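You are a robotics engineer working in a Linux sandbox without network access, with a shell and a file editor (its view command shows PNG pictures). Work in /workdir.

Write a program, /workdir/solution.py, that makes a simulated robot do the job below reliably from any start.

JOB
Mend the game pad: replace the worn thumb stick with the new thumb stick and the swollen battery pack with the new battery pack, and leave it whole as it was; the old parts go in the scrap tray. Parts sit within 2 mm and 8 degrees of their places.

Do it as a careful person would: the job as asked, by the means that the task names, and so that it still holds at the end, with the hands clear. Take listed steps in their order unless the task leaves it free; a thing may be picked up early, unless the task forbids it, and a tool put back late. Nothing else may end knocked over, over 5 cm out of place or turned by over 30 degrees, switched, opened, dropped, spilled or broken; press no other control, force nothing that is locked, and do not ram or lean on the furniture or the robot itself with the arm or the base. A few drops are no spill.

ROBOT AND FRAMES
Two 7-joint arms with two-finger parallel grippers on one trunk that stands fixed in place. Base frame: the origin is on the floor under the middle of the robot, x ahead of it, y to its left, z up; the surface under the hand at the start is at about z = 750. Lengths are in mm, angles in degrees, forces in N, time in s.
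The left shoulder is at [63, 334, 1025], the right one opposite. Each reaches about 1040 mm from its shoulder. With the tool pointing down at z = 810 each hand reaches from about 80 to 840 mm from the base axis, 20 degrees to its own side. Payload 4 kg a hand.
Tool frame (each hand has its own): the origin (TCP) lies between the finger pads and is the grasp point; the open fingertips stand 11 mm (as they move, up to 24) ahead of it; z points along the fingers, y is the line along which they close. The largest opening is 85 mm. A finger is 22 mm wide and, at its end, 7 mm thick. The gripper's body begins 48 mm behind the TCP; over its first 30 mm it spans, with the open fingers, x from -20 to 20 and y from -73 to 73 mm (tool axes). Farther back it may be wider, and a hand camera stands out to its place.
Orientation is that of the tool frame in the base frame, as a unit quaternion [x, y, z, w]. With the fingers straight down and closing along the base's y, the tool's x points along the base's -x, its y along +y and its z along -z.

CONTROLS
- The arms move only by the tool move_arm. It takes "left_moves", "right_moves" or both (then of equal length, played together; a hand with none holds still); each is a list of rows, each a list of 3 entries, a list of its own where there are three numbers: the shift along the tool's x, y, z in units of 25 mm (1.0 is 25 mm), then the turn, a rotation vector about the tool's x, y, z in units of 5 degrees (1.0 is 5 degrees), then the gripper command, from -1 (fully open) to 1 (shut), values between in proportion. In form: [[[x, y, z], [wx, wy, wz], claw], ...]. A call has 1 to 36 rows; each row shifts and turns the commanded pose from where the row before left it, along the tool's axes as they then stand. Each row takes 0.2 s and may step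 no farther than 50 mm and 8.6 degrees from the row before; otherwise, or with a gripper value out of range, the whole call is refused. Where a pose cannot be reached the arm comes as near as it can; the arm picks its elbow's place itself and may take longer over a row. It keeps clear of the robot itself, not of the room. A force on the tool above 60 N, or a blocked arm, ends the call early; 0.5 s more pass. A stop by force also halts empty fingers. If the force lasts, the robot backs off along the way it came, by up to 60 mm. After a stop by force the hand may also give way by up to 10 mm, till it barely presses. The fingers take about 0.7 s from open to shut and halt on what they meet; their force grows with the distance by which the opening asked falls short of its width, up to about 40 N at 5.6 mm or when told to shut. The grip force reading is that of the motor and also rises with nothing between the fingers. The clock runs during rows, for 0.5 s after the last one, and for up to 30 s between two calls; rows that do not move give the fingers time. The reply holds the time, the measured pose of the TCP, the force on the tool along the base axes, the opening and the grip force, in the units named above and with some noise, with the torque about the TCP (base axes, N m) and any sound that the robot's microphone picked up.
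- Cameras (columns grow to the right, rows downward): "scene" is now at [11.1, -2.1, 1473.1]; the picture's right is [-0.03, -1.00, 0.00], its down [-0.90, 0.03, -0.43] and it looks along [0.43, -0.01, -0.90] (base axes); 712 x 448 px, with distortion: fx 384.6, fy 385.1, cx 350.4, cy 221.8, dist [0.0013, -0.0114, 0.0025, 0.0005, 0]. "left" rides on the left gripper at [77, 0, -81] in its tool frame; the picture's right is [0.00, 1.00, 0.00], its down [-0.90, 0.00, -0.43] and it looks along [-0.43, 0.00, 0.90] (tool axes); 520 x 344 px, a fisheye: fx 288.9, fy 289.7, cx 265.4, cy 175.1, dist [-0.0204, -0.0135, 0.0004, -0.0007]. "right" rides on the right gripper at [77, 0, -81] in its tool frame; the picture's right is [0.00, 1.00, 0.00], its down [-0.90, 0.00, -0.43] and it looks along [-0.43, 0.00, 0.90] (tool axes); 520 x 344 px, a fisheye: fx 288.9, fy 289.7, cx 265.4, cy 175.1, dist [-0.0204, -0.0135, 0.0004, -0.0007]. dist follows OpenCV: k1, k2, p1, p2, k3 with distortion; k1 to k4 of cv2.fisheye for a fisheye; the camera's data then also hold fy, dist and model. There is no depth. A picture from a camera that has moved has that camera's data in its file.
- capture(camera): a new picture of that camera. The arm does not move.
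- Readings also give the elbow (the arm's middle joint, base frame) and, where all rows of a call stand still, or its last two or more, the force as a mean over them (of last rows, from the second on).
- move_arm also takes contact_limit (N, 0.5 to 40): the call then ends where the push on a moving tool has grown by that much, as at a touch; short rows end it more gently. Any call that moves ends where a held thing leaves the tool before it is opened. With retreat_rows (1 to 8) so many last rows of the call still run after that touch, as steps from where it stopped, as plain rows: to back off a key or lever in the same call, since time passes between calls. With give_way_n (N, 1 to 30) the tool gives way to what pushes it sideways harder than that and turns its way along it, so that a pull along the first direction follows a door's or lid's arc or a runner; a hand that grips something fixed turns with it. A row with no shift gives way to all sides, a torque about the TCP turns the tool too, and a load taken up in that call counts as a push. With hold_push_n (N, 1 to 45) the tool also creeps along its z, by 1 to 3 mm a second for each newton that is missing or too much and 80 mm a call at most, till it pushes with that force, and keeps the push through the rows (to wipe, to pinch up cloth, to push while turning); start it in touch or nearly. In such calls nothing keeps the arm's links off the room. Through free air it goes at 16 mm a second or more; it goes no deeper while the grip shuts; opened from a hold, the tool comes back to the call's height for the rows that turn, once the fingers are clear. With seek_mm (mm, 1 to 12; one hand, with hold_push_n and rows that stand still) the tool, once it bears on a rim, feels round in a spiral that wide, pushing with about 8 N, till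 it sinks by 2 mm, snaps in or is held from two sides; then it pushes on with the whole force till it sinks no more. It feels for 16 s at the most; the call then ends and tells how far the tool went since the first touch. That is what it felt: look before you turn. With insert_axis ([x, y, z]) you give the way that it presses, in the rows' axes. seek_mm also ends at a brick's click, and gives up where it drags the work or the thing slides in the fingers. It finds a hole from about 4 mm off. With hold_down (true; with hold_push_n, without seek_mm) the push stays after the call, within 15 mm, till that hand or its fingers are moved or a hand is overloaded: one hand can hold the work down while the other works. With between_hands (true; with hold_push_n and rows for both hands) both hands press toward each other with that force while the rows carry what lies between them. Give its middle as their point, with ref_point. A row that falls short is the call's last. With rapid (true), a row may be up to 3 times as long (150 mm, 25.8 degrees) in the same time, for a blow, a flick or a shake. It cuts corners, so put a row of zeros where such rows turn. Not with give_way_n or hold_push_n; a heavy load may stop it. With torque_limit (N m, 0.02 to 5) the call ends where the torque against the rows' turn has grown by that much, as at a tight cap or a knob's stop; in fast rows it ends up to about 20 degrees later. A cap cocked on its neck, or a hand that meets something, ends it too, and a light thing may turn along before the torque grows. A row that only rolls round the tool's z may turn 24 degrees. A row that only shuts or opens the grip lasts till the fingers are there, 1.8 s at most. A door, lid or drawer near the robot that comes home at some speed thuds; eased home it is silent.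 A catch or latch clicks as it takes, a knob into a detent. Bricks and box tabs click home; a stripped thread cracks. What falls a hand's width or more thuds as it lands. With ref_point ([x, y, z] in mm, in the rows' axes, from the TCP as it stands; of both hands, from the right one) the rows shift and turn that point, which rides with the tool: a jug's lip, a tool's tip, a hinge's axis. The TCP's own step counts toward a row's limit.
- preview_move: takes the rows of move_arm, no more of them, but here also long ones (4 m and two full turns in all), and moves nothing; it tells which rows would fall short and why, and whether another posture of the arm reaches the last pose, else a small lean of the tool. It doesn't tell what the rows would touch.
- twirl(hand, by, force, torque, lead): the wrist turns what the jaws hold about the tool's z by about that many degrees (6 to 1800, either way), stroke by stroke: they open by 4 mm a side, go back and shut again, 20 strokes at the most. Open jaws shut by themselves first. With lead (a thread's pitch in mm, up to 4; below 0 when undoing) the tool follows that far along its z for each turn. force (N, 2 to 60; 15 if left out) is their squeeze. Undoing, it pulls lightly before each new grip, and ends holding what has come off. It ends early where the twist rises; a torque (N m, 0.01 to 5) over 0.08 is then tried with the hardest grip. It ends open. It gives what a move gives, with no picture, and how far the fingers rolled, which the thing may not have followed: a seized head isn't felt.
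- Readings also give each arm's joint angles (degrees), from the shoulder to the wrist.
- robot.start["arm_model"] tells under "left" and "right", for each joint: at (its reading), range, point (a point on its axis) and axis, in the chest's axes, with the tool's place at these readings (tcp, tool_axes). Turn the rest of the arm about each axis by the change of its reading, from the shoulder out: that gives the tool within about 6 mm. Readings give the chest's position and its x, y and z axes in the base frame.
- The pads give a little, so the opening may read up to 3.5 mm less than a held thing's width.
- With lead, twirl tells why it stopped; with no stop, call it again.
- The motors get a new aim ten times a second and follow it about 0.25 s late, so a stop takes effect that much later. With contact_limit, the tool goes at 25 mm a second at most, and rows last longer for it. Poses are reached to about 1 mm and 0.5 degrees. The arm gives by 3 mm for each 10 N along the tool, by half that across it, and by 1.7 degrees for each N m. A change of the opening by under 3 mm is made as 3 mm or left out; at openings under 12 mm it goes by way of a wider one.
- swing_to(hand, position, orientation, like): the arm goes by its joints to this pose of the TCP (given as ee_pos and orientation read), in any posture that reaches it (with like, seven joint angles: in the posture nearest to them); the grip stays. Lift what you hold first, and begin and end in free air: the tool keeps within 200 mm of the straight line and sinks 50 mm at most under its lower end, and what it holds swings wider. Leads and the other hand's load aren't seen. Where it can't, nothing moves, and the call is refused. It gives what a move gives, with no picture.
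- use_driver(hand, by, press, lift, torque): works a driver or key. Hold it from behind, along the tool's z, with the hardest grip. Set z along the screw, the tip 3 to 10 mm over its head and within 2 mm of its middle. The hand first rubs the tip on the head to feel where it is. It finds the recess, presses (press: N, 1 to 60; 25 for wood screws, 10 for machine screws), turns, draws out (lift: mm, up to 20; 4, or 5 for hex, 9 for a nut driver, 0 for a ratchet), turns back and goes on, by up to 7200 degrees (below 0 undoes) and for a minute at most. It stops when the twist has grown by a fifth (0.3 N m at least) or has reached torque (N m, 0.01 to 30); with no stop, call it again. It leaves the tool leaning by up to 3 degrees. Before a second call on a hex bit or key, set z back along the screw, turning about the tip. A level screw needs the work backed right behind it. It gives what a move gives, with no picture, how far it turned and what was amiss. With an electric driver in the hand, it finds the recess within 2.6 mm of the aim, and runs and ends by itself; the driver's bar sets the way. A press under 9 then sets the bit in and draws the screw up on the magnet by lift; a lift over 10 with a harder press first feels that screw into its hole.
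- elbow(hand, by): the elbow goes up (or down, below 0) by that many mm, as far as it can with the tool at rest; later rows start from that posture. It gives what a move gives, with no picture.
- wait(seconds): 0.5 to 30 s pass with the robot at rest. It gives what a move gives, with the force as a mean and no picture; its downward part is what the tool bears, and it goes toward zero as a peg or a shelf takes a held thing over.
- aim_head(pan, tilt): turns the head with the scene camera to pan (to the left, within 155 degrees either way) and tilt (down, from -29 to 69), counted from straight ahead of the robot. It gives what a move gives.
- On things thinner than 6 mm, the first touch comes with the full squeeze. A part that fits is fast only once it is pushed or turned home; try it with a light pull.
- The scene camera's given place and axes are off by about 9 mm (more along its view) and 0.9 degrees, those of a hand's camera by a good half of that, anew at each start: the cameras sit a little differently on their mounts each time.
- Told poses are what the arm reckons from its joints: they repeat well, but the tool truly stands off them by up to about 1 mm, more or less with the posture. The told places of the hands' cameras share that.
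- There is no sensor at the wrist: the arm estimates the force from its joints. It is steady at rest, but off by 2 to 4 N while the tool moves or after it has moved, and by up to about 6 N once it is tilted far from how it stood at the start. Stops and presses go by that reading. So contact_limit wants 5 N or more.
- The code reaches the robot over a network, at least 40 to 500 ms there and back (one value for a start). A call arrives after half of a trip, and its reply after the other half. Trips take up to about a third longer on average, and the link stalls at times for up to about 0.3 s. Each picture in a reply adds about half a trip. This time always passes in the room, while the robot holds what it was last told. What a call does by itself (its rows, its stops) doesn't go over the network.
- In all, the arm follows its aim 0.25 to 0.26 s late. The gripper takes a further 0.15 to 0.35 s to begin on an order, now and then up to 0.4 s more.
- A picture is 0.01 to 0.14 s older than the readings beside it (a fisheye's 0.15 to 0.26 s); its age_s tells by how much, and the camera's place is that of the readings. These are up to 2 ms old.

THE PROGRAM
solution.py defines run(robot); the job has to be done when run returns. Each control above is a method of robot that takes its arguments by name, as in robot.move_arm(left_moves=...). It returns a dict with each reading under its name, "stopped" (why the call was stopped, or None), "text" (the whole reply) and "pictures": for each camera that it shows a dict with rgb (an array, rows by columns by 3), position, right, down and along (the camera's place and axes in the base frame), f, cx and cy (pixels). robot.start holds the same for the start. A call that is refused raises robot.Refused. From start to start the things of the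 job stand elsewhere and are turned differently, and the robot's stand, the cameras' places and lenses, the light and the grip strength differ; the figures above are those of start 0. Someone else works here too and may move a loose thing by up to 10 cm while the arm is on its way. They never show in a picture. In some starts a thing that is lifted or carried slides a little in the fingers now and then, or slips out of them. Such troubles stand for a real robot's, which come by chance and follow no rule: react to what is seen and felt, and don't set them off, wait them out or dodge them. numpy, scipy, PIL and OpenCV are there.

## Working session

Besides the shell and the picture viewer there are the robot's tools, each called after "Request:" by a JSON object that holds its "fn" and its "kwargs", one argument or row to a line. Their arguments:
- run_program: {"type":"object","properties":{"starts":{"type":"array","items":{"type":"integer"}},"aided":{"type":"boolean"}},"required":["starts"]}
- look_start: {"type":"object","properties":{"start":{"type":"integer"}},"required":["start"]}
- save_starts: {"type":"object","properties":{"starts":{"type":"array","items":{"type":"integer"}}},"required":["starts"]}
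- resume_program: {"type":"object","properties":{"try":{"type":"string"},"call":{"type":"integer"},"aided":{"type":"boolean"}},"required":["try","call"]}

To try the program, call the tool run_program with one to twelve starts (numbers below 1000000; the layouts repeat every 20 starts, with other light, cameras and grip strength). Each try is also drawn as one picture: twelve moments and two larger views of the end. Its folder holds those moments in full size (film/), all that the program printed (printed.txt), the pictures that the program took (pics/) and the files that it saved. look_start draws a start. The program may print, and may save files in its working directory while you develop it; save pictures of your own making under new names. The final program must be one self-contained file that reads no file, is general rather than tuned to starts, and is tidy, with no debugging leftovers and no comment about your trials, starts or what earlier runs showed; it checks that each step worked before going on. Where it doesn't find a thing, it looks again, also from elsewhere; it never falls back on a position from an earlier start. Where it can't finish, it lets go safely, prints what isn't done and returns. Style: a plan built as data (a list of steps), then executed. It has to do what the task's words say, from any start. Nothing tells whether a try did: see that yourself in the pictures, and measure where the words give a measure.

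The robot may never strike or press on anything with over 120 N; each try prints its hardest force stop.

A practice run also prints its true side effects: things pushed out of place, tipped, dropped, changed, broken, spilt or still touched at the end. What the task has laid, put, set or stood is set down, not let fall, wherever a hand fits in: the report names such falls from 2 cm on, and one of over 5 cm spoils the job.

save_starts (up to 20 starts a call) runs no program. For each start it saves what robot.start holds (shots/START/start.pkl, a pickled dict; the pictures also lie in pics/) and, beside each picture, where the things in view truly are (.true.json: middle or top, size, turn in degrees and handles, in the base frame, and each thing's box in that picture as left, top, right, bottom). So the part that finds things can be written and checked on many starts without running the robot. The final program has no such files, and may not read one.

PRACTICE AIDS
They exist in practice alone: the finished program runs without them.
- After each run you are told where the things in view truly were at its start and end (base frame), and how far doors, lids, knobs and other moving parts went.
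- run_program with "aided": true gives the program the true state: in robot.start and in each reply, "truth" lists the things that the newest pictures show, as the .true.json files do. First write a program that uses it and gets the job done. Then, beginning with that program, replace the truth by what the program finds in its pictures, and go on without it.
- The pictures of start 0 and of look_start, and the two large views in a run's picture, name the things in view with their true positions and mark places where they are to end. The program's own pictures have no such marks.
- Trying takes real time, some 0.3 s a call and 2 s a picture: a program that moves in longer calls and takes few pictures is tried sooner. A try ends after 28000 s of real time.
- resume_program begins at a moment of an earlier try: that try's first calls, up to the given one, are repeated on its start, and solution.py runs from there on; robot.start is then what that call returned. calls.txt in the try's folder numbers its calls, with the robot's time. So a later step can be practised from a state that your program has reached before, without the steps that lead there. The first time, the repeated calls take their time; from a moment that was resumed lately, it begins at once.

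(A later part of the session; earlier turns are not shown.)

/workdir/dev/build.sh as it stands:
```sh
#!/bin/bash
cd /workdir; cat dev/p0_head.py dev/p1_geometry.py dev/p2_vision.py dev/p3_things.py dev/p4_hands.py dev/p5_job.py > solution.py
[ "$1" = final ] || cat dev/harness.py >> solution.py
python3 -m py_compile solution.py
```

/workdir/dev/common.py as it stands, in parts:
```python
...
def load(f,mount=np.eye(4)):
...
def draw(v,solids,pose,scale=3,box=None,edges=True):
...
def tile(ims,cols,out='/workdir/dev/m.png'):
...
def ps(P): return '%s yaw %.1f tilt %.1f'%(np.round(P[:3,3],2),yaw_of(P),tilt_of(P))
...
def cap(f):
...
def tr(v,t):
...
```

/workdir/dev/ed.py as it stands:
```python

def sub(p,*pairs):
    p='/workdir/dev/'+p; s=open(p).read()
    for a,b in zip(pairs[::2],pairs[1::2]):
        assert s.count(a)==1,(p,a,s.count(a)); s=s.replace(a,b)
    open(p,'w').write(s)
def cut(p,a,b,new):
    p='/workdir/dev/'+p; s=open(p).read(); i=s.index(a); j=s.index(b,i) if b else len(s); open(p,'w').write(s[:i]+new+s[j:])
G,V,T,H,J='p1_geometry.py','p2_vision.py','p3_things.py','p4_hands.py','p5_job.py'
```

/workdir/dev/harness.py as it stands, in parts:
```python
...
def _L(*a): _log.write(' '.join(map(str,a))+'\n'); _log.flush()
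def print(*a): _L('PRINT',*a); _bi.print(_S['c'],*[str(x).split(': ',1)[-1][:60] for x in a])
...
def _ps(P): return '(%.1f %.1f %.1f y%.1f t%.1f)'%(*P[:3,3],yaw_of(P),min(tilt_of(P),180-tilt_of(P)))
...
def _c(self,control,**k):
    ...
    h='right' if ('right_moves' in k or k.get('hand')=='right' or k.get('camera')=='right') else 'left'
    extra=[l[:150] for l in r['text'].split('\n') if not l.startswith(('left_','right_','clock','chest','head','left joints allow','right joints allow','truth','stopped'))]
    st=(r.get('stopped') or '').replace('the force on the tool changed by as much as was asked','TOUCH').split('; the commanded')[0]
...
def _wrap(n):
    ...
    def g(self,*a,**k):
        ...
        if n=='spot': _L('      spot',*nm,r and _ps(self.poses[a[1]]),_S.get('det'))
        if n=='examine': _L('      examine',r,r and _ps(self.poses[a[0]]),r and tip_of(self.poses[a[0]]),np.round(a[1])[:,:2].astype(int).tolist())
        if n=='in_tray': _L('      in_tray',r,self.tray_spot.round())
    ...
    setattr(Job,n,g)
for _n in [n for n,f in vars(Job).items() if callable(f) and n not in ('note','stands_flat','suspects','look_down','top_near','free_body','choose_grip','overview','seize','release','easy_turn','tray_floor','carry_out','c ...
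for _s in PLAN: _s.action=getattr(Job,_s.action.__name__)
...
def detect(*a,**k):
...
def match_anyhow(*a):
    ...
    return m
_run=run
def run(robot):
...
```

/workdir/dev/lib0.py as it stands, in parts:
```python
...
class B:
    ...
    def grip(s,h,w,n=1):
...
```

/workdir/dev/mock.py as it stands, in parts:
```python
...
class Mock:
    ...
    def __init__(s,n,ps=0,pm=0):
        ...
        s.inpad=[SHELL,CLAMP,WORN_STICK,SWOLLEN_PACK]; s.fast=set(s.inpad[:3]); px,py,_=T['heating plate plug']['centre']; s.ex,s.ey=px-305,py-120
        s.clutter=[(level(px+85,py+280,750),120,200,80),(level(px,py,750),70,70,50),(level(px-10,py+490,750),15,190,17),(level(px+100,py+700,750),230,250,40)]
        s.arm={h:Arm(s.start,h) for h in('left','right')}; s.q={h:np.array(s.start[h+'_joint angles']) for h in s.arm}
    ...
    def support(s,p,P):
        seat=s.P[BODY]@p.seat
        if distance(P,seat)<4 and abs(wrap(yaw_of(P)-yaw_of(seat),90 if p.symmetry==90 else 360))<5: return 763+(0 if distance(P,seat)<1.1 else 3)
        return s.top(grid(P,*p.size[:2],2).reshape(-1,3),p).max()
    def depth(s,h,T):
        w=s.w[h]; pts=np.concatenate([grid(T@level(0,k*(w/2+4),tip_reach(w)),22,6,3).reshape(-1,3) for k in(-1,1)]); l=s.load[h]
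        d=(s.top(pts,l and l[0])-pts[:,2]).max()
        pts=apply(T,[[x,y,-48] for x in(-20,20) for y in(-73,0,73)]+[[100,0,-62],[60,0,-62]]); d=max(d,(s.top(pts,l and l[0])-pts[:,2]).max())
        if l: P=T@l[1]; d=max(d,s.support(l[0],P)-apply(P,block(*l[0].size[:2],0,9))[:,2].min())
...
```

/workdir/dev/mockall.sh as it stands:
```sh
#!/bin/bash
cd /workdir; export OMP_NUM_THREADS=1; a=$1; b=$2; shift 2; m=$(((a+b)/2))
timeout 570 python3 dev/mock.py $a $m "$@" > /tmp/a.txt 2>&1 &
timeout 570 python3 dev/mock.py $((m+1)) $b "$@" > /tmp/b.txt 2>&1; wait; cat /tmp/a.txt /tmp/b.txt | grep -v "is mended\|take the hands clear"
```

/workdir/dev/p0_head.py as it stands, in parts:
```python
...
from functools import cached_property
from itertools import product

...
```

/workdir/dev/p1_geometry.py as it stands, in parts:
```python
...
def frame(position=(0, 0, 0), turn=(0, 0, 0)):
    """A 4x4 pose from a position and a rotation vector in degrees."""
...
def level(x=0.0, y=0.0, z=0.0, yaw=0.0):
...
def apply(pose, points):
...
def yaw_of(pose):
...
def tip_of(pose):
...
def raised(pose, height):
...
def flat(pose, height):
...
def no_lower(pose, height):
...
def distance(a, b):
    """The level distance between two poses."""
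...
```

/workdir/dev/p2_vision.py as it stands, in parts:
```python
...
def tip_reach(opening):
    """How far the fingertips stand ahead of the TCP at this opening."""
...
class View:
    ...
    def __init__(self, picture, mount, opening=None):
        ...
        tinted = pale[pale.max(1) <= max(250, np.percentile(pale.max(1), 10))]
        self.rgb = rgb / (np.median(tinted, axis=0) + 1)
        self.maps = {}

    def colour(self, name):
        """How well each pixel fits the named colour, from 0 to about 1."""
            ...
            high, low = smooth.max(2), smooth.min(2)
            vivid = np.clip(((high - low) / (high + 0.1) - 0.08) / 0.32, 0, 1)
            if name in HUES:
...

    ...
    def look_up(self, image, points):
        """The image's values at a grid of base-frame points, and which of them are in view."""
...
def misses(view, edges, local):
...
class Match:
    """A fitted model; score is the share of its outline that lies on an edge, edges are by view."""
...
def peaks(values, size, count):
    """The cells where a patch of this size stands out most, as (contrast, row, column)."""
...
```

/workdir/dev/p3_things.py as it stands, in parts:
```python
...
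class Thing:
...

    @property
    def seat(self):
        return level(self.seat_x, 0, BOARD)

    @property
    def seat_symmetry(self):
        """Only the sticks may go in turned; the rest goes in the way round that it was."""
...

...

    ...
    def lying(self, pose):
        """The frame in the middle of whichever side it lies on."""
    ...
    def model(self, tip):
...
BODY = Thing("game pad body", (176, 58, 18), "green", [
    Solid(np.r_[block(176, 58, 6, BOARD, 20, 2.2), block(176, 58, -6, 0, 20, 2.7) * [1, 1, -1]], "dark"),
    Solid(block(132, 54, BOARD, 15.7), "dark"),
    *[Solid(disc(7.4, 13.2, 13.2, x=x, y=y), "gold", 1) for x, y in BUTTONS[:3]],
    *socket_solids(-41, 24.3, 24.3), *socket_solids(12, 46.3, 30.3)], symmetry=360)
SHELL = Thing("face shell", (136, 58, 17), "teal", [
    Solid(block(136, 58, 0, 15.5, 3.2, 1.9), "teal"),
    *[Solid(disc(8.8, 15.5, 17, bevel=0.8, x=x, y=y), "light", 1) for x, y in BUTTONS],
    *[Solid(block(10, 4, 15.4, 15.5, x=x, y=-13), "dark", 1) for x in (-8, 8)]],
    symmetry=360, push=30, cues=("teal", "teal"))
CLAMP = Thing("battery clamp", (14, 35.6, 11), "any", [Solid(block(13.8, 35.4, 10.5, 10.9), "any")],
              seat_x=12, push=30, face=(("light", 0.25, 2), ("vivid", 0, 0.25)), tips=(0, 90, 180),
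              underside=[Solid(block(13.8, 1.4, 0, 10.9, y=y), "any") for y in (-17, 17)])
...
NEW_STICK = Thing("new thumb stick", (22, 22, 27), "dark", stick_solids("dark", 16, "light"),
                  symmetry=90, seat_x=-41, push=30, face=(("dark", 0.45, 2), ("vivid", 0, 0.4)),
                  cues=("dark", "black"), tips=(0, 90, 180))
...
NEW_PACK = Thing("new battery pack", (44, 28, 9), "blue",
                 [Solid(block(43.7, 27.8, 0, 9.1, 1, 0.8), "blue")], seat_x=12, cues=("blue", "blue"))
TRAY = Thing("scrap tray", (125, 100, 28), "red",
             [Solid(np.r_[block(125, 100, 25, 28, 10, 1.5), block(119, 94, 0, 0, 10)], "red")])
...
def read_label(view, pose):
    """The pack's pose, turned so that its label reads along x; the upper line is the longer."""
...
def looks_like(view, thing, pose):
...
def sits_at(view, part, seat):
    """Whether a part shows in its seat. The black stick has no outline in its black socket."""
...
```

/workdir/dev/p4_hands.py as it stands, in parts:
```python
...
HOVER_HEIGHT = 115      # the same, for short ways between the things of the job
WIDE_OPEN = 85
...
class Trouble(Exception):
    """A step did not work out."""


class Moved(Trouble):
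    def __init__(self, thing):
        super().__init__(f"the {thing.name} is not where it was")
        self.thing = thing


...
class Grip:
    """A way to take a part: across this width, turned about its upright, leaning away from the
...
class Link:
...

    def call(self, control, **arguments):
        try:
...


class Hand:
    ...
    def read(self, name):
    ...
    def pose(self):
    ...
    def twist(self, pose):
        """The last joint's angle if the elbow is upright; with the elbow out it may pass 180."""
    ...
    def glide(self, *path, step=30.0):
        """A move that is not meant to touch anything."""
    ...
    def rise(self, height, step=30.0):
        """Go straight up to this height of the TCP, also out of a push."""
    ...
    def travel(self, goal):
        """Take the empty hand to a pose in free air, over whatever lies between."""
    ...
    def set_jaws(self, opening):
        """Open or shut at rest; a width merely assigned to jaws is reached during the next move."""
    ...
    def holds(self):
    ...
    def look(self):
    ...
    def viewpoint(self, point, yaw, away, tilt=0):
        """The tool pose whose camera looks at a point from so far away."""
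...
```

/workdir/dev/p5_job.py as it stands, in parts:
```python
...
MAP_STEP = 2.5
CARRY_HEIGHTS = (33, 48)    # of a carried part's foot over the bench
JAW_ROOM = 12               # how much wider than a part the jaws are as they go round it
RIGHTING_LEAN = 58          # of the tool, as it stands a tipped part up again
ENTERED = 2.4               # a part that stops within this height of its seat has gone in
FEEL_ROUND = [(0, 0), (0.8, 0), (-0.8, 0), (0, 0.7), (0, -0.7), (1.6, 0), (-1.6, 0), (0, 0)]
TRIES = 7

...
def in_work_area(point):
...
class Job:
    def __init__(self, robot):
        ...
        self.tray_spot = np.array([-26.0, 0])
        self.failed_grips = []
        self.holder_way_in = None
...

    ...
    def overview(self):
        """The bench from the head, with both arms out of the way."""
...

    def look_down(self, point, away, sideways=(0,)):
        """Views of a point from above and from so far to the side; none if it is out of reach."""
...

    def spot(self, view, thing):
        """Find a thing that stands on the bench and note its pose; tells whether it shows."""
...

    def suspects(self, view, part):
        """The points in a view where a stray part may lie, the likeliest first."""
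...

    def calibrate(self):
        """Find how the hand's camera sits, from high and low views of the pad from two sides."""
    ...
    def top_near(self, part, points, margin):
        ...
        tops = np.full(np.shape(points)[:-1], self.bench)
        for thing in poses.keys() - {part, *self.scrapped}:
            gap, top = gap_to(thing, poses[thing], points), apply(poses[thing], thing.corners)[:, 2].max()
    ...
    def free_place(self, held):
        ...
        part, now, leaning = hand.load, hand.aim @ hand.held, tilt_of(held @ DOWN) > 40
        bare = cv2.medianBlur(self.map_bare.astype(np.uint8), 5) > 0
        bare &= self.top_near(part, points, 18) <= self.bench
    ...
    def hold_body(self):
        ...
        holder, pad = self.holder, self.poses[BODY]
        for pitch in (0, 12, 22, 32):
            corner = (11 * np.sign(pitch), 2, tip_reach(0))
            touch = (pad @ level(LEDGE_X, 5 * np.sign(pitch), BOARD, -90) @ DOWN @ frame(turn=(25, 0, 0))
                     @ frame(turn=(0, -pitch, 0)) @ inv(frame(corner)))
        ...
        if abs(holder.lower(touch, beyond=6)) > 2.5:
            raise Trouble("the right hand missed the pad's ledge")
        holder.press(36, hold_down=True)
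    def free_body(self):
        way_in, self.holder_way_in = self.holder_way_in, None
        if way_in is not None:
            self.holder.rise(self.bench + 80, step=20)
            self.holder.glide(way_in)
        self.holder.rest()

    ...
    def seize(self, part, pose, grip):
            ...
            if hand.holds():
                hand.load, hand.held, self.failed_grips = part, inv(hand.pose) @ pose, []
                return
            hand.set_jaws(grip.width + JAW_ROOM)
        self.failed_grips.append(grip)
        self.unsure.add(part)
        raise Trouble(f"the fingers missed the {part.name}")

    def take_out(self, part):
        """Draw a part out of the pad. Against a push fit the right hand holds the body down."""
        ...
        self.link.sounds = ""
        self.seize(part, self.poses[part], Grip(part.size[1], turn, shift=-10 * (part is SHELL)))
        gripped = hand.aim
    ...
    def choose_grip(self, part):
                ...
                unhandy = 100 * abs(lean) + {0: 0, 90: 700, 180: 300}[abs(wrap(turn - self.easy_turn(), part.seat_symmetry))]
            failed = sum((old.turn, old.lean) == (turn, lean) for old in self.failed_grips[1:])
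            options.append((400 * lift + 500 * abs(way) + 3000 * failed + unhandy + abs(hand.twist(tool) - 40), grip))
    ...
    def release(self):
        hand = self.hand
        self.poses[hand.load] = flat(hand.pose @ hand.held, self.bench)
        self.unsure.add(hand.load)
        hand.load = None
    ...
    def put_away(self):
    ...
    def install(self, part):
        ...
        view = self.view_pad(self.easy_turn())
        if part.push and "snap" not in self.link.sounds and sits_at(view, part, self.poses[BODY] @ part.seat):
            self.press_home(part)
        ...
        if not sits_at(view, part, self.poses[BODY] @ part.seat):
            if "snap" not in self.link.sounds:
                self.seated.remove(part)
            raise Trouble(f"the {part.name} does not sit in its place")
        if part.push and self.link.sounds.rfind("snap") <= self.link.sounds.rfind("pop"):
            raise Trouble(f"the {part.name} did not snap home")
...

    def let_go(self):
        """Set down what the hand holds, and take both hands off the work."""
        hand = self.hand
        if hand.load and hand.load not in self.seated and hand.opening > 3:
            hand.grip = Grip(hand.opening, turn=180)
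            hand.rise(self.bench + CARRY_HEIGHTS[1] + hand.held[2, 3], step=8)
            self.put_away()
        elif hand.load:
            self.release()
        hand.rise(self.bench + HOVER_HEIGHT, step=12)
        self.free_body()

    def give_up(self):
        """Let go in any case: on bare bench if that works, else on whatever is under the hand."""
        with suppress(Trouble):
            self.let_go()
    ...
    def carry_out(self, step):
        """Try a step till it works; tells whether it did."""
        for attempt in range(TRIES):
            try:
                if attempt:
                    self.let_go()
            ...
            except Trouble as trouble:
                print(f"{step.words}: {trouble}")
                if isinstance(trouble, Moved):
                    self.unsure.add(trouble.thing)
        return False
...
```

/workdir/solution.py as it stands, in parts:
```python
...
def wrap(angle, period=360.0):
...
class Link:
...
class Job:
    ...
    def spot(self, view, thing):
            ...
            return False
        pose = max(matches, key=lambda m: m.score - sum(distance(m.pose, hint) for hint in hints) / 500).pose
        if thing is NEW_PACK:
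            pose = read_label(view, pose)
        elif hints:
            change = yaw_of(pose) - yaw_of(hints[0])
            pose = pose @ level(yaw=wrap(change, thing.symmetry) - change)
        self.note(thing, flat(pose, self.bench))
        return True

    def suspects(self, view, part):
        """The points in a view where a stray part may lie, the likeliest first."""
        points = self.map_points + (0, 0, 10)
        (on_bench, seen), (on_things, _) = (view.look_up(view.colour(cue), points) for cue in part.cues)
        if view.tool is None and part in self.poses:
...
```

```bash
cd /workdir; mkdir -p dev/v017; cp dev/p?_*.py dev/harness.py dev/v017/; python3 - <<'E'
exec(open('/workdir/dev/ed.py').read())
sub(V,'''        self.rgb = rgb / (np.median(tinted, axis=0) + 1)
''','''        white = np.median(tinted, axis=0) + 1
        self.rgb, self.glare = rgb / white, 250 / white.max()
''','''            vivid = np.clip(((high - low) / (high + 0.1) - 0.08) / 0.32, 0, 1)''',
'''            vivid = np.clip(((np.minimum(high, self.glare) - low) / (high + 0.1) - 0.08) / 0.32, 0, 1)''')
sub(H,'''    """A step did not work out."""

''','''    """A step did not work out."""
    tries = 1       # how many of the step's tries this uses up


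class Lost(Trouble):
    tries = 4

''')
cut(J,'    def look_down(','    def spot(','''    def look_down(self, point, away, shifts=((0, 0),)):
        """Views of a point from above, with the tool so shifted; none if it is out of reach."""
        hand, views = self.hand, []
        for tilt in (20, 0, 35):
            for turn in sorted(range(-180, 180, 30), key=abs):
                middle = hand.viewpoint(point, yaw_of(hand.aim) + turn, away, tilt)
                places = [no_lower(middle @ level(*shift), middle[2, 3]) for shift in shifts]
                if all(map(hand.reaches_from_above, places)) and abs(hand.twist(middle)) < 135:
                    hand.jaws = WIDE_OPEN
                    for place in places:
                        hand.travel(place)
                        views.append(hand.look())
                    return views
        return views

    def note(self, thing, pose):
        for part in self.scrapped if thing is TRAY else ():
            self.poses[part] = pose @ inv(self.poses[TRAY]) @ self.poses[part]
        self.poses[thing] = pose
        self.unsure.discard(thing)

''')
cut(J,'    def suspects(','    def calibrate(','''    def look_for(self, thing):
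        """Views round a thing's last place, then from the head, then all over the bench."""
        if thing in self.poses:
            yield from self.look_down(self.poses[thing][:3, 3], 290)
        yield self.overview()
        for x, y in product((320, 480), (280, 50, -180)):
            yield from self.look_down((x, y, self.bench), 290)

    def suspects(self, view, part):
        """The points in a view where a stray part may lie, the likeliest first."""
        points = self.map_points + (0, 0, 10)
        (on_bench, seen), (on_things, _) = (view.look_up(view.colour(cue), points) for cue in part.cues)
        if part in self.poses:
            before = self.first_view.look_up(self.first_view.colour(part.cues[0]), points)[0]
            on_bench *= 1 - 0.7 * np.clip(1.5 * cv2.dilate(before, np.ones((5, 5))), 0, 1)
        values = np.select([self.top_near(part, points, -3) > self.bench, self.top_near(part, points, 8) > self.bench],
                           [on_things, np.minimum(on_things, on_bench)], on_bench)
        found = [(contrast, points[row, column]) for contrast, row, column
                 in peaks(seen * np.maximum(values, 0), np.sqrt(np.prod(part.size[:2])) / MAP_STEP, 20)]
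        found += [(match.score ** 4, raised(match.pose, 10)[:3, 3]) for match in detect(view, part, self.bench)]
        last = self.poses.get(part, self.poses[BODY])[:3, 3]
        found.sort(key=lambda item: -item[0] / (1 + (norm(item[1] - last) / 150) ** 2))
        return [point for _, point in found if in_work_area(point)]

    def examine(self, part, point):
        """Look closely for a part that lies near a point in any way; returns its best match."""
        views, best = self.look_down(point, 200, ((-55, 0), (0, -50), (0, 50))), Match(None, 0, [])
        highest = min(self.top_near(part, point, part.size[0] / 2 + 10), self.bench + 24)
        for match in match_anyhow(views, part, point, np.arange(self.bench, highest + 1, 4)) if views else ():
            middle = apply(match.pose, (0, 0, part.size[2] / 2))
            match.score -= 0.05 * len(self.misses_at(match.pose))
            if (match.score > best.score and middle[2] > self.top_near(part, middle, -2) - 2
                    and self.bench - 4 < apply(match.pose, part.corners)[:, 2].min() < highest + 4
                    and (tip_of(match.pose) or looks_like(views[0], part, match.pose))):
                best = match
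                if part is NEW_PACK:
                    best.pose = read_label(views[0], best.pose)
        return best

    def search(self, thing):
        """Find a thing anew. A poor match of a part counts only once other places have been tried."""
        examined, matches = [], []
        for view in self.look_for(thing):
            if thing in (BODY, TRAY):
                if self.spot(view, thing):
                    return
                continue
            fresh = (point for point in self.suspects(view, thing) if all(norm(point - old) > 14 for old in examined))
            for point in islice(fresh, 3):
                examined.append(point)
                matches.append(self.examine(thing, point))
                best = max(matches, key=lambda match: match.score)
                if best.score > max(0.5, 0.78 - 0.03 * len(matches)):
                    self.note(thing, best.pose)
                    return
        raise Lost(f"the {thing.name} is not to be seen")

''')
sub('p0_head.py','import product','import islice, product')
sub(J,'''        for thing in poses.keys() - {part, *self.scrapped}:''','''        for thing in poses.keys() - {part}:''',
'''        bare = cv2.medianBlur(self.map_bare.astype(np.uint8), 5) > 0''',
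'''        bare = cv2.erode(cv2.medianBlur(self.map_bare.astype(np.uint8), 5), np.ones((11, 11))) > 0''',
'''DOWN @ frame(turn=(25, 0, 0))''','''DOWN @ frame(turn=(HOLDER_LEAN, 0, 0))''',
'''RIGHTING_LEAN = 58 ''','''HOLDER_LEAN = 33            # of the hand on the ledge, so that its knuckle clears the other hand
RIGHTING_LEAN = 58 ''',
'''        way_in, self.holder_way_in = self.holder_way_in, None
        if way_in is not None:
            self.holder.rise(self.bench + 80, step=20)
            self.holder.glide(way_in)
''','''        if self.holder_way_in is not None:
            self.holder.rise(self.bench + 54, step=20)
            self.holder.glide(self.holder_way_in)
            self.holder_way_in = None
''',
'''                hand.load, hand.held, self.failed_grips = part, inv(hand.pose) @ pose, []
''','''                hand.load, hand.held, self.misses = part, inv(hand.pose) @ pose, []
''','''        self.failed_grips.append(grip)
''','''        self.misses.append((self.poses[part], grip))
''','''        self.failed_grips = []''','''        self.misses = []''',
'''for old in self.failed_grips[1:])''','''for old in self.misses_at(self.poses[part]))''',
'''    def take_out(self, part):''','''    def misses_at(self, pose):
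        """The grips that have failed on a part at this pose."""
        return [grip for place, grip in self.misses if distance(place, pose) < 12]

    def take_out(self, part):''',
'''        self.poses[hand.load] = flat(hand.pose @ hand.held, self.bench)
''','''        pose = hand.pose @ hand.held
        self.poses[hand.load] = flat(pose, self.top_near(hand.load, pose[:3, 3], 0))
''',
'''        if part.push and "snap" not in self.link.sounds and sits_at(''','''        if part.push and not self.link.snapped and sits_at(''',
'''            if "snap" not in self.link.sounds:
                self.seated''','''            if not self.link.snapped:
                self.seated''',
'''self.link.sounds.rfind("snap") <= self.link.sounds.rfind("pop"):''','''not self.link.snapped:''')
sub(H,'''    def call(self, control''','''    @property
    def snapped(self):
        """Whether a push fit has snapped home and not popped out since."""
        return self.sounds.rfind("snap") > self.sounds.rfind("pop")

    def call(self, control''')
cut(J,'    def let_go(','    def give_up','''    def let_go(self):
        """Take the right hand off the work, and set down what the left one holds."""
        hand = self.hand
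        self.free_body()
        if hand.load:
            hand.set_jaws(0)
            if hand.load in self.seated or hand.opening < 3:
                self.release()
            else:
                hand.grip = Grip(hand.opening, turn=180)
                hand.rise(self.bench + CARRY_HEIGHTS[1] + hand.held[2, 3], step=8)
                self.put_away()
        hand.rise(self.bench + HOVER_HEIGHT, step=12)

''')
sub(J,'''        for attempt in range(TRIES):
            try:
                if attempt:''','''        tries = 0
        while tries < TRIES:
            try:
                if tries:''','''                print(f"{step.words}: {trouble}")
''','''                print(f"{step.words}: {trouble}")
                tries += trouble.tries
''','TRIES = 7','TRIES = 8')
sub('harness.py',"""_L('      examine',r,r and _ps(self.poses[a[0]]),r and tip_of(self.poses[a[0]]),np.round(a[1])[:,:2].astype(int).tolist())""",
"""_L('      examine',np.round(a[1][:2]),'%.2f'%r.score,r.score and _ps(r.pose),r.score and tip_of(r.pose))""","'note','stands_flat'","'note','misses_at','look_for','stands_flat'")
E
dev/build.sh; dev/mockall.sh 0 19 | cut -c1-150; python3 - <<'E'
exec(open('dev/common.py').read())
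import time
vs=[cap('runs/015_start2/cap_%03d*'%n) for n in (88,90,105)]; print(tr(vs[0],NEW_STICK))
t=time.time(); r=sorted(match_anyhow(vs,NEW_STICK,np.array([560,115,760]),np.array([vs[0].bench])),key=lambda m:-m.score); print(time.time()-t)
for m in r[:6]: print('%.2f'%m.score,ps(m.pose),ps(NEW_STICK.lying(m.pose)))
m=r[0]; tile([draw(v,NEW_STICK.model(90),m.pose,6,(70,70)) for v in vs],3)
E
```

```text
0 FAIL t332 calls 134 pics 23 real 8 
    32 "take the face shell off: the right hand missed the pad's ledge 
1 FAIL t309 calls 120 pics 23 real 9 
    32 "take the face shell off: the right hand missed the pad's ledge 
2 FAIL t305 calls 120 pics 23 real 9 
    32 "take the face shell off: the right hand missed the pad's ledge 
3 FAIL t314 calls 120 pics 23 real 9 
    32 "take the face shell off: the right hand missed the pad's ledge 
4 FAIL t338 calls 124 pics 27 real 10 
    44 "take the face shell off: the right hand missed the pad's ledge 
5 FAIL t313 calls 120 pics 23 real 9 
    32 "take the face shell off: the right hand missed the pad's ledge 
6 FAIL t321 calls 120 pics 23 real 9 
    32 "take the face shell off: the right hand missed the pad's ledge 
7 FAIL t309 calls 120 pics 23 real 7 
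    32 "take the face shell off: the right hand missed the pad's ledge 
8 FAIL t312 calls 120 pics 23 real 9 
    32 "take the face shell off: the right hand missed the pad's ledge 
9 FAIL t411 calls 120 pics 23 real 9 
    32 "take the face shell off: the right hand missed the pad's ledge 
10 FAIL t313 calls 120 pics 23 real 8 
    32 "take the face shell off: the right hand missed the pad's ledge 
11 FAIL t415 calls 132 pics 27 real 9 
    44 "take the face shell off: the right hand missed the pad's ledge 
12 FAIL t305 calls 120 pics 23 real 8 
    32 "take the face shell off: the right hand missed the pad's ledge 
13 OK t480 calls 197 pics 41 real 17 
14 OK t486 calls 194 pics 40 real 17 
15 FAIL t306 calls 120 pics 23 real 8 
    32 "take the face shell off: the right hand missed the pad's ledge 
16 FAIL t101 calls 39 pics 15 real 5 
    25 "take the face shell off: the right hand does not reach the pad's ledge 
17 FAIL t299 calls 120 pics 23 real 7 
    32 "take the face shell off: the right hand missed the pad's ledge 
18 FAIL t302 calls 120 pics 23 real 8 
    32 "take the face shell off: the right hand missed the pad's ledge 
19 OK t475 calls 197 pics 40 real 16 
([564.0, 112.0, 761.0], 165.0, 90)
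1.6763255596160889
0.87 [578.9  108.13 761.34] yaw -15.3 tilt 90.0 [565.88 111.69 750.34] yaw -15.3 tilt 0.0
0.87 [578.9  108.13 761.34] yaw -15.3 tilt 90.0 [565.88 111.69 750.34] yaw -15.3 tilt 0.0
0.87 [578.9  108.13 761.34] yaw -15.3 tilt 90.0 [565.88 111.7  750.34] yaw -15.3 tilt 0.0
0.78 [579.06 108.53 760.29] yaw -15.5 tilt 90.0 [566.01 112.02 749.29] yaw -15.5 tilt 0.6
0.78 [579.05 108.54 760.3 ] yaw -15.4 tilt 90.0 [566.01 112.04 749.31] yaw -15.4 tilt 0.5
0.78 [579.06 108.52 760.3 ] yaw -15.5 tilt 90.0 [566.01 112.01 749.3 ] yaw -15.5 tilt 0.7
```

View /workdir/dev/m.png

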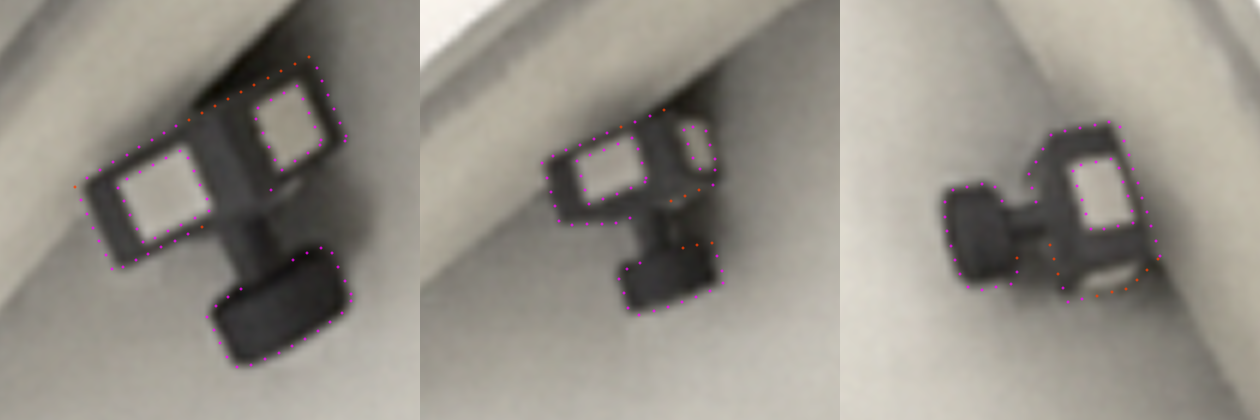

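```bash
cd /workdir; python3 - <<'E'
exec(open('/workdir/dev/ed.py').read())
sub('mock.py','k*(w/2+4),tip_reach(w)),22,6,3)','k*(w/2+4)*(h=="left"),tip_reach(w)),22,6,3)')
sub(J,'''HOLDER_LEAN = 33            # of the hand on the ledge, so that its knuckle clears the other hand
''','''HOLDER_LEANS = [(33, 0), (31, 12), (28, 22), (25, 32), (20, 38)]   # away from the other hand, and from the robot
''','for pitch in (0, 12, 22, 32):','for lean, pitch in HOLDER_LEANS:','(HOLDER_LEAN, 0, 0)','(lean, 0, 0)')
E
dev/build.sh; dev/mockall.sh 0 19 | cut -c1-150
```

```text
0 OK t482 calls 200 pics 40 real 17 
1 OK t473 calls 188 pics 40 real 16 
2 OK t452 calls 186 pics 40 real 15 
3 OK t452 calls 184 pics 40 real 16 
4 FAIL t338 calls 124 pics 27 real 11 
    44 "take the face shell off: the right hand missed the pad's ledge 
5 OK t457 calls 192 pics 40 real 17 
6 OK t508 calls 206 pics 42 real 16 
7 OK t451 calls 190 pics 40 real 16 
8 OK t452 calls 190 pics 40 real 14 
9 OK t494 calls 190 pics 40 real 17 
10 OK t473 calls 194 pics 40 real 16 
11 OK t529 calls 205 pics 44 real 19 
12 OK t451 calls 186 pics 40 real 13 
13 OK t473 calls 194 pics 41 real 15 
14 OK t480 calls 191 pics 40 real 17 
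15 OK t467 calls 197 pics 42 real 17 
16 OK t461 calls 186 pics 40 real 15 
17 OK t446 calls 186 pics 40 real 17 
18 OK t450 calls 186 pics 40 real 19 
19 OK t468 calls 194 pics 40 real 17 
```

```bash
cd /workdir; export OMP_NUM_THREADS=1; N=30 LOG=1 timeout 150 python3 dev/mock.py 4 4 >/dev/null; grep -A9 -m1 "hold_body" /tmp/mock/log.txt | cut -c1-120; grep -m1 mount /tmp/mock/log.txt; N=9 dev/mockall.sh 20 39 0.012 0.01 | cut -c1-130
```

```text
> hold_body
38   r move 3 t117 P 309.0 -505.5 1010.0 F 0 0 0 w 0.0 j 0 111 -54  
39   r swin 0 t123 P 493.3 -102.3 920.0 F 0 0 0 w 0.0 j 0 75 42  
40   r move 5 t125 P 493.3 -102.2 918.4 F 0 0 0 w 0.0 j 0 75 43  
41   r move 7 t128 P 436.8 -45.7 824.5 F 0 0 0 w 0.0 j -2 89 45  
42   cap left 
      fit track (0.0 -0.0 0.0 y-0.0 t0.0) 1.00 302
43   r move 10 cont=7 t131 P 436.8 -45.7 799.5 F 0 0 0 w 0.0 j -2 90 47 touch 
44   r move 5 cont=7 t132 P 436.8 -45.7 799.5 F 0 0 0 w 0.0 j -2 90 47 touch 
PRINT take the face shell off: the right hand missed the pad's ledge
      mount [-1.9 -0.3  5.4] [ 0.3 -0.7 -0. ] bench 750.03
Still running in the background as job /tmp/bash_jobs.1000/935367118bb1 (pid 4503).
```

```bash
cd /workdir; sleep 5; cat /tmp/bash_jobs.1000/935367118bb1/stdout | tail -n +12; python3 - <<'E'
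exec(open('/workdir/dev/ed.py').read())
sub('mock.py','[[x,y,-48] for x in(-20,20) for y in(-73,0,73)]','[[x,y,-48 if y==0 else -60-w/5] for x in(-20,20) for y in(-59-w/8,0,59+w/8)]','70,70,50)','70,70,54)')
sub(J,'''[(33, 0), (31, 12), (28, 22), (25, 32), (20, 38)]''','''[(27, 0), (26, 12), (25, 22), (25, 32), (22, -15)]''',
'''shift=-10 * (part is SHELL)''','''shift=6 * (part is CLAMP)''',
'''for lean, pitch in HOLDER_LEANS:''','''for lean, pitch in self.holder_leans:''',
'''        self.holder_way_in = None
        self.head''','''        self.holder_leans, self.holder_way_in = list(HOLDER_LEANS), None
        self.head''',
'''            raise Trouble("the right hand missed''','''            self.holder_leans.sort(key=lambda leans: leans == (lean, pitch))
            raise Trouble("the right hand missed''')
E
grep -n "shift" dev/old/p5_job.py | head; python3 -c "
import json
for t in json.load(open('/workdir/shots/4/pics/000_scene.true.json'))['things']:
    if 'heating' in t['name'] or 'socket' in t['name'] or 'tooth' in t['name']: print({k:v for k,v in t.items() if k!='box'})"
```

```text
20 OK t783 calls 357 pics 76 real 30 
    49 MOVED scrap tray 
    92 SLIDE worn thumb stick 
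    94 "scrap the worn thumb stick: the scrap tray is not where it was 
    95 SLIDE worn thumb stick 
    165 fall new battery pack 35 
    165 SLIP new battery pack z750 
    166 "fit the new battery pack: the new battery pack has slipped 
    201 SLIDE new battery pack 
    224 "fit the new battery pack: the new battery pack did not enter its seat
21 OK t571 calls 244 pics 58 real 29 
    27 MOVED new battery pack 
    99 SLIDE new thumb stick 
    104 "fit the new thumb stick: the new thumb stick has slid in the fingers 
    105 SLIDE new thumb stick 
    120 SLIP new thumb stick z750 
    121 "fit the new thumb stick: the new thumb stick has slipped 
    121 COLLISION left 10 
    171 MOVED battery clamp 
    195 SLIDE battery clamp
22 FAIL t910 calls 456 pics 86 real 67 
    82 SLIDE worn thumb stick 
    82 fall worn thumb stick 38 
    82 SLIP worn thumb stick z754 
    83 "scrap the worn thumb stick: the worn thumb stick has slipped 
    120 fall swollen battery pack 22 
    156 SLIP battery clamp z763 
    157 "put the battery clamp back: the battery clamp has slipped 
    162 MOVED game pad body 
    216 "put the battery clamp back: the game pad body is not where it was
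23 OK t548 calls 229 pics 52 real 29 
    99 fall new thumb stick 22 
    99 SLIP new thumb stick z763 
    100 "fit the new thumb stick: the new thumb stick has slipped 
    192 MOVED game pad body 
    199 "put the face shell back: the game pad body is not where it was 
    200 SLIDE face shell 
24 FAIL t338 calls 124 pics 27 real 8 
    44 "take the face shell off: the right hand missed the pad's ledge 
25 FAIL t796 calls 381 pics 151 real 310 
    40 SLIP face shell z790 
    41 "take the face shell off: the face shell has slipped 
    41 MOVED new battery pack 
    41 COLLISION left 5 
    221 "take the face shell off: the face shell is not to be seen 
26 FAIL t1010 calls 470 pics 171 real 59 
    46 MOVED face shell 
    150 SLIP new battery pack z790 
    151 "fit the new battery pack: the new battery pack has slipped 
    320 MOVED face shell 
    326 "fit the new battery pack: the new battery pack is not to be seen 
    390 MOVED face shell 
    469 "fit the new battery pack: the new battery pack is not to be seen 
27 FAIL t442 calls 188 pics 39 real 16 
    84 fall worn thumb stick 40 
    84 SLIP worn thumb stick z754 
    85 "scrap the worn thumb stick: the worn thumb stick has slipped 
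    119 SLIP swollen battery pack z781 
    120 "scrap the swollen battery pack: the swollen battery pack has slipped 
    134 SLIDE new battery pack 
30 OK t529 calls 218 pics 46 real 21 
    124 fall swollen battery pack 25 
    124 SLIP swollen battery pack z754 
    181 MOVED game pad body 
    184 "put the face shell back: the game pad body is not where it was 
    186 COLLISION left 0 
    186 COLLISION left 5 
31 OK t856 calls 353 pics 92 real 69 
    11 MOVED new battery pack 
    53 SLIP face shell z750 
    107 MOVED new battery pack 
    172 SLIP battery clamp z763 
    173 "put the battery clamp back: the battery clamp has slipped 
    204 "put the battery clamp back: the fingers missed the battery clamp 
    215 MOVED game pad body 
    243 "put the battery clamp back: the fingers missed the battery clamp 
    273 fall battery clamp 33
32 OK t451 calls 186 pics 40 real 19 
    84 SLIDE worn thumb stick 
    152 SLIDE battery clamp 
33 OK t545 calls 228 pics 49 real 47 
    40 fall face shell 23 
    40 SLIP face shell z774 
    41 "take the face shell off: the face shell has slipped 
    58 fall face shell 24 
    58 SLIP face shell z774 
    59 "take the face shell off: the face shell has slipped 
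    120 SLIDE worn thumb stick 
    158 SLIDE swollen battery pack 
    204 MOVED face shell
34 OK t483 calls 194 pics 41 real 15 
    116 MOVED face shell 
35 OK t547 calls 237 pics 54 real 27 
    82 SLIDE worn thumb stick 
    98 SLIP new thumb stick z750 
    99 "fit the new thumb stick: the new thumb stick has slipped 
    99 COLLISION left 10 
    135 fall swollen battery pack 35 
    135 SLIP swollen battery pack z763 
    136 "scrap the swollen battery pack: the swollen battery pack has slipped 
    150 MOVED battery clamp 
36 OK t549 calls 231 pics 53 real 22 
    40 SLIDE face shell 
    103 fall new thumb stick 32 
    103 SLIP new thumb stick z750 
    104 "fit the new thumb stick: the new thumb stick has slipped 
    143 SLIDE swollen battery pack 
    160 fall new battery pack 33 
    160 SLIP new battery pack z750 
    161 "fit the new battery pack: the new battery pack has slipped 
    196 SLIDE battery clamp
37 FAIL t854 calls 414 pics 74 real 48 
    56 SLIDE battery clamp 
    61 fall battery clamp 30 
    61 SLIP battery clamp z750 
    62 "take the battery clamp off: the battery clamp has slipped 
    89 fall worn thumb stick 40 
    89 SLIP worn thumb stick z754 
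    90 "scrap the worn thumb stick: the worn thumb stick has slipped 
    160 SLIDE battery clamp 
    165 COLLISION left 0
38 FAIL t800 calls 364 pics 78 real 45 
    82 SLIDE worn thumb stick 
    84 fall worn thumb stick 39 
    84 SLIP worn thumb stick z754 
    85 "scrap the worn thumb stick: the worn thumb stick has slipped 
    113 MOVED battery clamp 
    119 SLIDE swollen battery pack 
    133 SLIP new battery pack z750 
    134 "fit the new battery pack: the new battery pack has slipped 
    170 "put the battery clamp back: the fingers missed the battery clamp
39 OK t472 calls 196 pics 41 real 15 
    129 MOVED face shell 
    193 MOVED game pad body 
{'name': 'heating plate plug', 'centre': [505.0, -130.0, 783.0], 'size': [34.0, 38.0, 43.0], 'yaw': 90.0, 'tilt': 0, 'foot_top_z': [761.0, 804.0]}
{'name': 'heating plate cord', 'centre': [612.0, -65.0, 762.0], 'corners': [[536.0, -130.0, 794.0], [637.0, -123.0, 753.0], [655.0, -33.0, 753.0], [570.0, 50.0, 769.0]], 'top_z': 795.0}
{'name': 'heating plate', 'centre': [590.0, 150.0, 790.0], 'size': [200.0, 120.0, 80.0], 'yaw': 90.0, 'tilt': 0, 'foot_top_z': [750.0, 830.0]}
{'name': 'toothbrush', 'centre': [495.0, 360.0, 758.0], 'size': [190.0, 15.0, 17.0], 'yaw': 94.0, 'tilt': 0, 'foot_top_z': [750.0, 767.0], 'handles': [[498.0, 322.0, 754.0]]}
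```

```bash
cd /workdir; python3 - <<'E'
exec(open('/workdir/dev/ed.py').read())
sub('harness.py',"'truth','stopped'))]","'truth','stopped','stops so far'))]")
cut('harness.py','_run=run',None,'''_G={k:v for k,v in globals().items() if isinstance(v,Thing) or k in('View','Grip','Hand','Job','Match')}
class _P(_pk.Pickler):
    def persistent_id(s,o):
        if isinstance(o,Link): return 'link'
        for k,v in _G.items():
            if v is o: return k
def _dump(j):
    if j.first_view is None or _S.get('mock'): return
    j.first_view.maps={}
    with open('state_%03d.pkl'%_S['c'],'wb') as f: _P(f).dump((j,_S['step']))
_co=Job.carry_out
def _co2(self,step): _S['step']=step.words; _dump(self); return _co(self,step)
Job.carry_out=_co2
_lg=Job.let_go
def _lg2(self): _dump(self); return _lg(self)
Job.let_go=_lg2
_SN={'so':1,'co':2,'ws':3,'ns':4,'sp':5,'np':6,'cb':7,'sb':8}; _W=[s.words for s in PLAN]
_carry=Job.carry
def _carry2(self,place):
    key=_S['step']; _S[key]=_S.get(key,0)+1; h=self.hand
    for d in list(_S.get('drops',[])):
        if _W[_SN[d[0]]]==key and d[1]==_S[key]:
            _S['drops'].remove(d); _L('DROP',*d); a=h.aim@h.held; f=d[2]; t=h.turn_to(place@inv(h.held))
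            _carry(self,level(*((1-f)*a+f*place)[:3,3],yaw_of(a)+f*t)); a=h.aim
            if d[3]: h.move(a@frame((0,0,20),(0,d[3],0))@level(z=-20),settle=1)
            h.set_jaws(h.grip.width+16)
            h.move(raised(a,18),settle=1); h.set_jaws(0); h.check_load()
    return _carry(self,place)
Job.carry=_carry2
_LAY=[(394,47),(455,15),(462,-4),(505,-119),(372,19),(340,-13),(330,-57),(426,81),(409,32),(426,91),(382,30),(438,58),(434,38),(421,-30),(295,-68),(469,88),(344,73),(440,143),(488,92),(357,70)]
DROPS={}; RESUME=None
_run=run
def run(robot):
    global Job
    t=_tm.process_time(); _L('wall',_tm.strftime('%X')); _S['mock']=hasattr(robot,'inpad')
    for x in robot.start.get('truth') or []:
        if x['name']=='game pad body' and 'centre' in x: _S['drops']=list(DROPS.get(int(np.argmin(norm(np.array(_LAY)-x['centre'][:2],axis=1))),[]))
    if _S['mock']: _S['drops']=list(DROPS.get(int(np.argmin(norm(np.array(_LAY)-robot.P[BODY][:2,3],axis=1))),[]))
    if RESUME:
        import base64,lzma,io
        link=Link(robot); _S['drops']=list(DROPS.get('r',[]))
        class U(_pk.Unpickler):
            def persistent_load(s,k): return link if k=='link' else _G[k]
        j,w=U(io.BytesIO(lzma.decompress(base64.b64decode(RESUME)))).load(); _S['job']=j
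        del PLAN[:_W.index(w)]; Job=lambda r:j; _S['step']=w
        if STEPS: del PLAN[STEPS:]
        with suppress(Trouble): j.let_go()
    try: _run(robot)
    except Exception: _L(_tb.format_exc()); raise
    _L('cpu',_tm.process_time()-t,'wall',_tm.strftime('%X'))
''')
E
cat > dev/res.sh <<'E'
#!/bin/bash
# res.sh RUN_startN CALL [STEPS] : build solution.py that resumes from the saved state
cd /workdir; dev/build.sh; python3 - "$@" <<'F'
import sys,base64,lzma
d=open('/workdir/runs/%s/state_%03d.pkl'%(sys.argv[1],int(sys.argv[2])),'rb').read()
open('/workdir/solution.py','a').write('\nSTEPS=%s\nRESUME=%r\n'%((sys.argv[3:]or[0])[0],base64.b64encode(lzma.compress(d,preset=1))))
F
E
chmod +x dev/res.sh; dev/build.sh; cat >> solution.py <<'E'
DROPS={0:[('ns',1,.4,55),('np',2,.5,0)],1:[('ns',2,1,0),('np',2,1,0),('cb',2,1,0),('sb',2,1,0)],2:[('ns',1,1,55),('np',1,1,30)],3:[('ns',2,.5,55),('np',2,.8,20)],
4:[('ns',2,.9,55),('cb',1,.3,55)],5:[('ws',1,.2,0),('sp',1,.3,0)],9:[('ws',1,.6,55),('sp',1,.7,0)],10:[('co',1,.1,0),('cb',2,.6,0)],11:[('so',1,.1,0),('sb',1,.9,0)],
13:[('so',1,.45,0),('sb',2,.6,0)],16:[('co',1,.6,55),('ns',1,.5,55)],19:[('ws',1,0,55),('sp',1,0,0)]}
E
export OMP_NUM_THREADS=1; for n in 0 4 16; do LOG=1 timeout 190 python3 dev/mock.py $n $n | cut -c1-120; done; df -h /workdir | tail -1; du -sh runs
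```

```text
111 the left arm fell short of its aim
166 the new battery pack has slipped
346 the new battery pack is not to be seen
495 the new battery pack is not to be seen
496 Not done: fit the new battery pack; put the battery clamp back; put th
0 FAIL t1038 calls 496 pics 179 real 56 
    110 reach left [-12.4 139.9  19.6]
115 the left arm fell short of its aim
186 the left arm fell short of its aim
234 The game pad is mended.
4 OK t565 calls 234 pics 51 real 18 
    114 reach left [ -0.2 139.5  -0.2] 
    185 reach left [ 50.8 143.9 -61. ]
66 the battery clamp has slipped
125 the left arm fell short of its aim
223 the battery clamp did not enter its seat
266 the battery clamp did not enter its seat
309 the battery clamp did not enter its seat
352 the battery clamp did not enter its seat
395 the battery clamp did not enter its seat
438 the battery clamp did not enter its seat
481 the battery clamp did not enter its seat
524 the battery clamp did not enter its seat
531 Not done: put the battery clamp back; put the face shell back; take th
16 FAIL t1062 calls 531 pics 77 real 35 
    63 fall battery clamp 33 
    124 reach left [  4.2 142.6  21.9]
/dev/vda        252G  2.6G   79G   4% /
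951M	runs
```

```bash
cd /workdir; python3 - <<'E'
exec(open('/workdir/dev/ed.py').read())
sub('mock.py','90 if p.symmetry==90 else 360','p.symmetry')
sub('harness.py','''            if d[3]: h.move(a@frame((0,0,20),(0,d[3],0))@level(z=-20),settle=1)
''','''            if d[3]:
                Q=frame((0,0,20),(0,d[3],0))@level(z=-20)
                c=[a@level(yaw=y) for y in range(-150,151,15)]; c=[b for b in c if h.reaches(b@Q,15) and h.bends_to(b@Q) and abs(h.twist(b))<130 and abs(h.turn_to(b))<170]
                if c and d[3]>40: a=min(c,key=lambda b:h.wrist(b@Q)[0]); h.move(a)
                with suppress(Trouble): h.move(a@Q,settle=1)
''')
sub(J,'''        pose = max(matches, key=lambda m: m.score - sum(distance(m.pose, hint) for hint in hints) / 500).pose
        if thing is NEW_PACK:
            pose = read_label(view, pose)
        elif hints:
            change = yaw_of(pose) - yaw_of(hints[0])
            pose = pose @ level(yaw=wrap(change, thing.symmetry) - change)
        self.note(thing, flat(pose, self.bench))
        return True
''','''        pose = max(matches, key=lambda m: m.score - sum(distance(m.pose, hint) for hint in hints) / 500).pose
        self.note(thing, flat(self.right_way_round(view, thing, pose), self.bench))
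        return True

    def right_way_round(self, view, thing, pose):
        """Of the poses that have the same outline, the one by the label or nearest to the last."""
        if thing is NEW_PACK:
            return read_label(view, pose)
        if thing not in self.poses or tip_of(pose):
            return pose
        change = yaw_of(pose) - yaw_of(self.poses[thing])
        return pose @ level(yaw=wrap(change, thing.symmetry) - change)
''','''                best = match
                if part is NEW_PACK:
                    best.pose = read_label(views[0], best.pose)
''','''                best = Match(self.right_way_round(views[0], part, match.pose), match.score, match.edges)
''')
sub('harness.py',"'note','misses_at'","'note','right_way_round','misses_at'")
E
dev/build.sh; cat >> solution.py <<'E'
DROPS={0:[('ns',1,.4,65),('np',2,.5,0)],1:[('ns',2,1,0),('np',2,1,0),('cb',2,1,0),('sb',2,1,0)],2:[('ns',1,1,65),('np',1,1,30)],3:[('ns',2,.5,65),('np',2,.8,20)],
4:[('ns',2,.9,65),('cb',1,.3,65)],5:[('ws',1,.2,0),('sp',1,.3,0)],9:[('ws',1,.6,65),('sp',1,.7,0)],10:[('co',1,.1,0),('cb',2,.6,0)],11:[('so',1,.1,0),('sb',1,.9,0)],
13:[('so',1,.45,0),('sb',2,.6,0)],16:[('co',1,.6,65),('ns',1,.5,65)],19:[('ws',1,0,65),('sp',1,0,0)]}
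E
export OMP_NUM_THREADS=1; for n in 2; do LOG=1 timeout 190 python3 dev/mock.py $n $n | cut -c1-120; done
```

```text
105 the new thumb stick has slipped
174 the new battery pack has slipped
349 the new battery pack is not to be seen
524 the new battery pack is not to be seen
525 Not done: fit the new battery pack; put the battery clamp back; put th
2 FAIL t1113 calls 525 pics 188 real 85 
    102 fall new thumb stick 26
```

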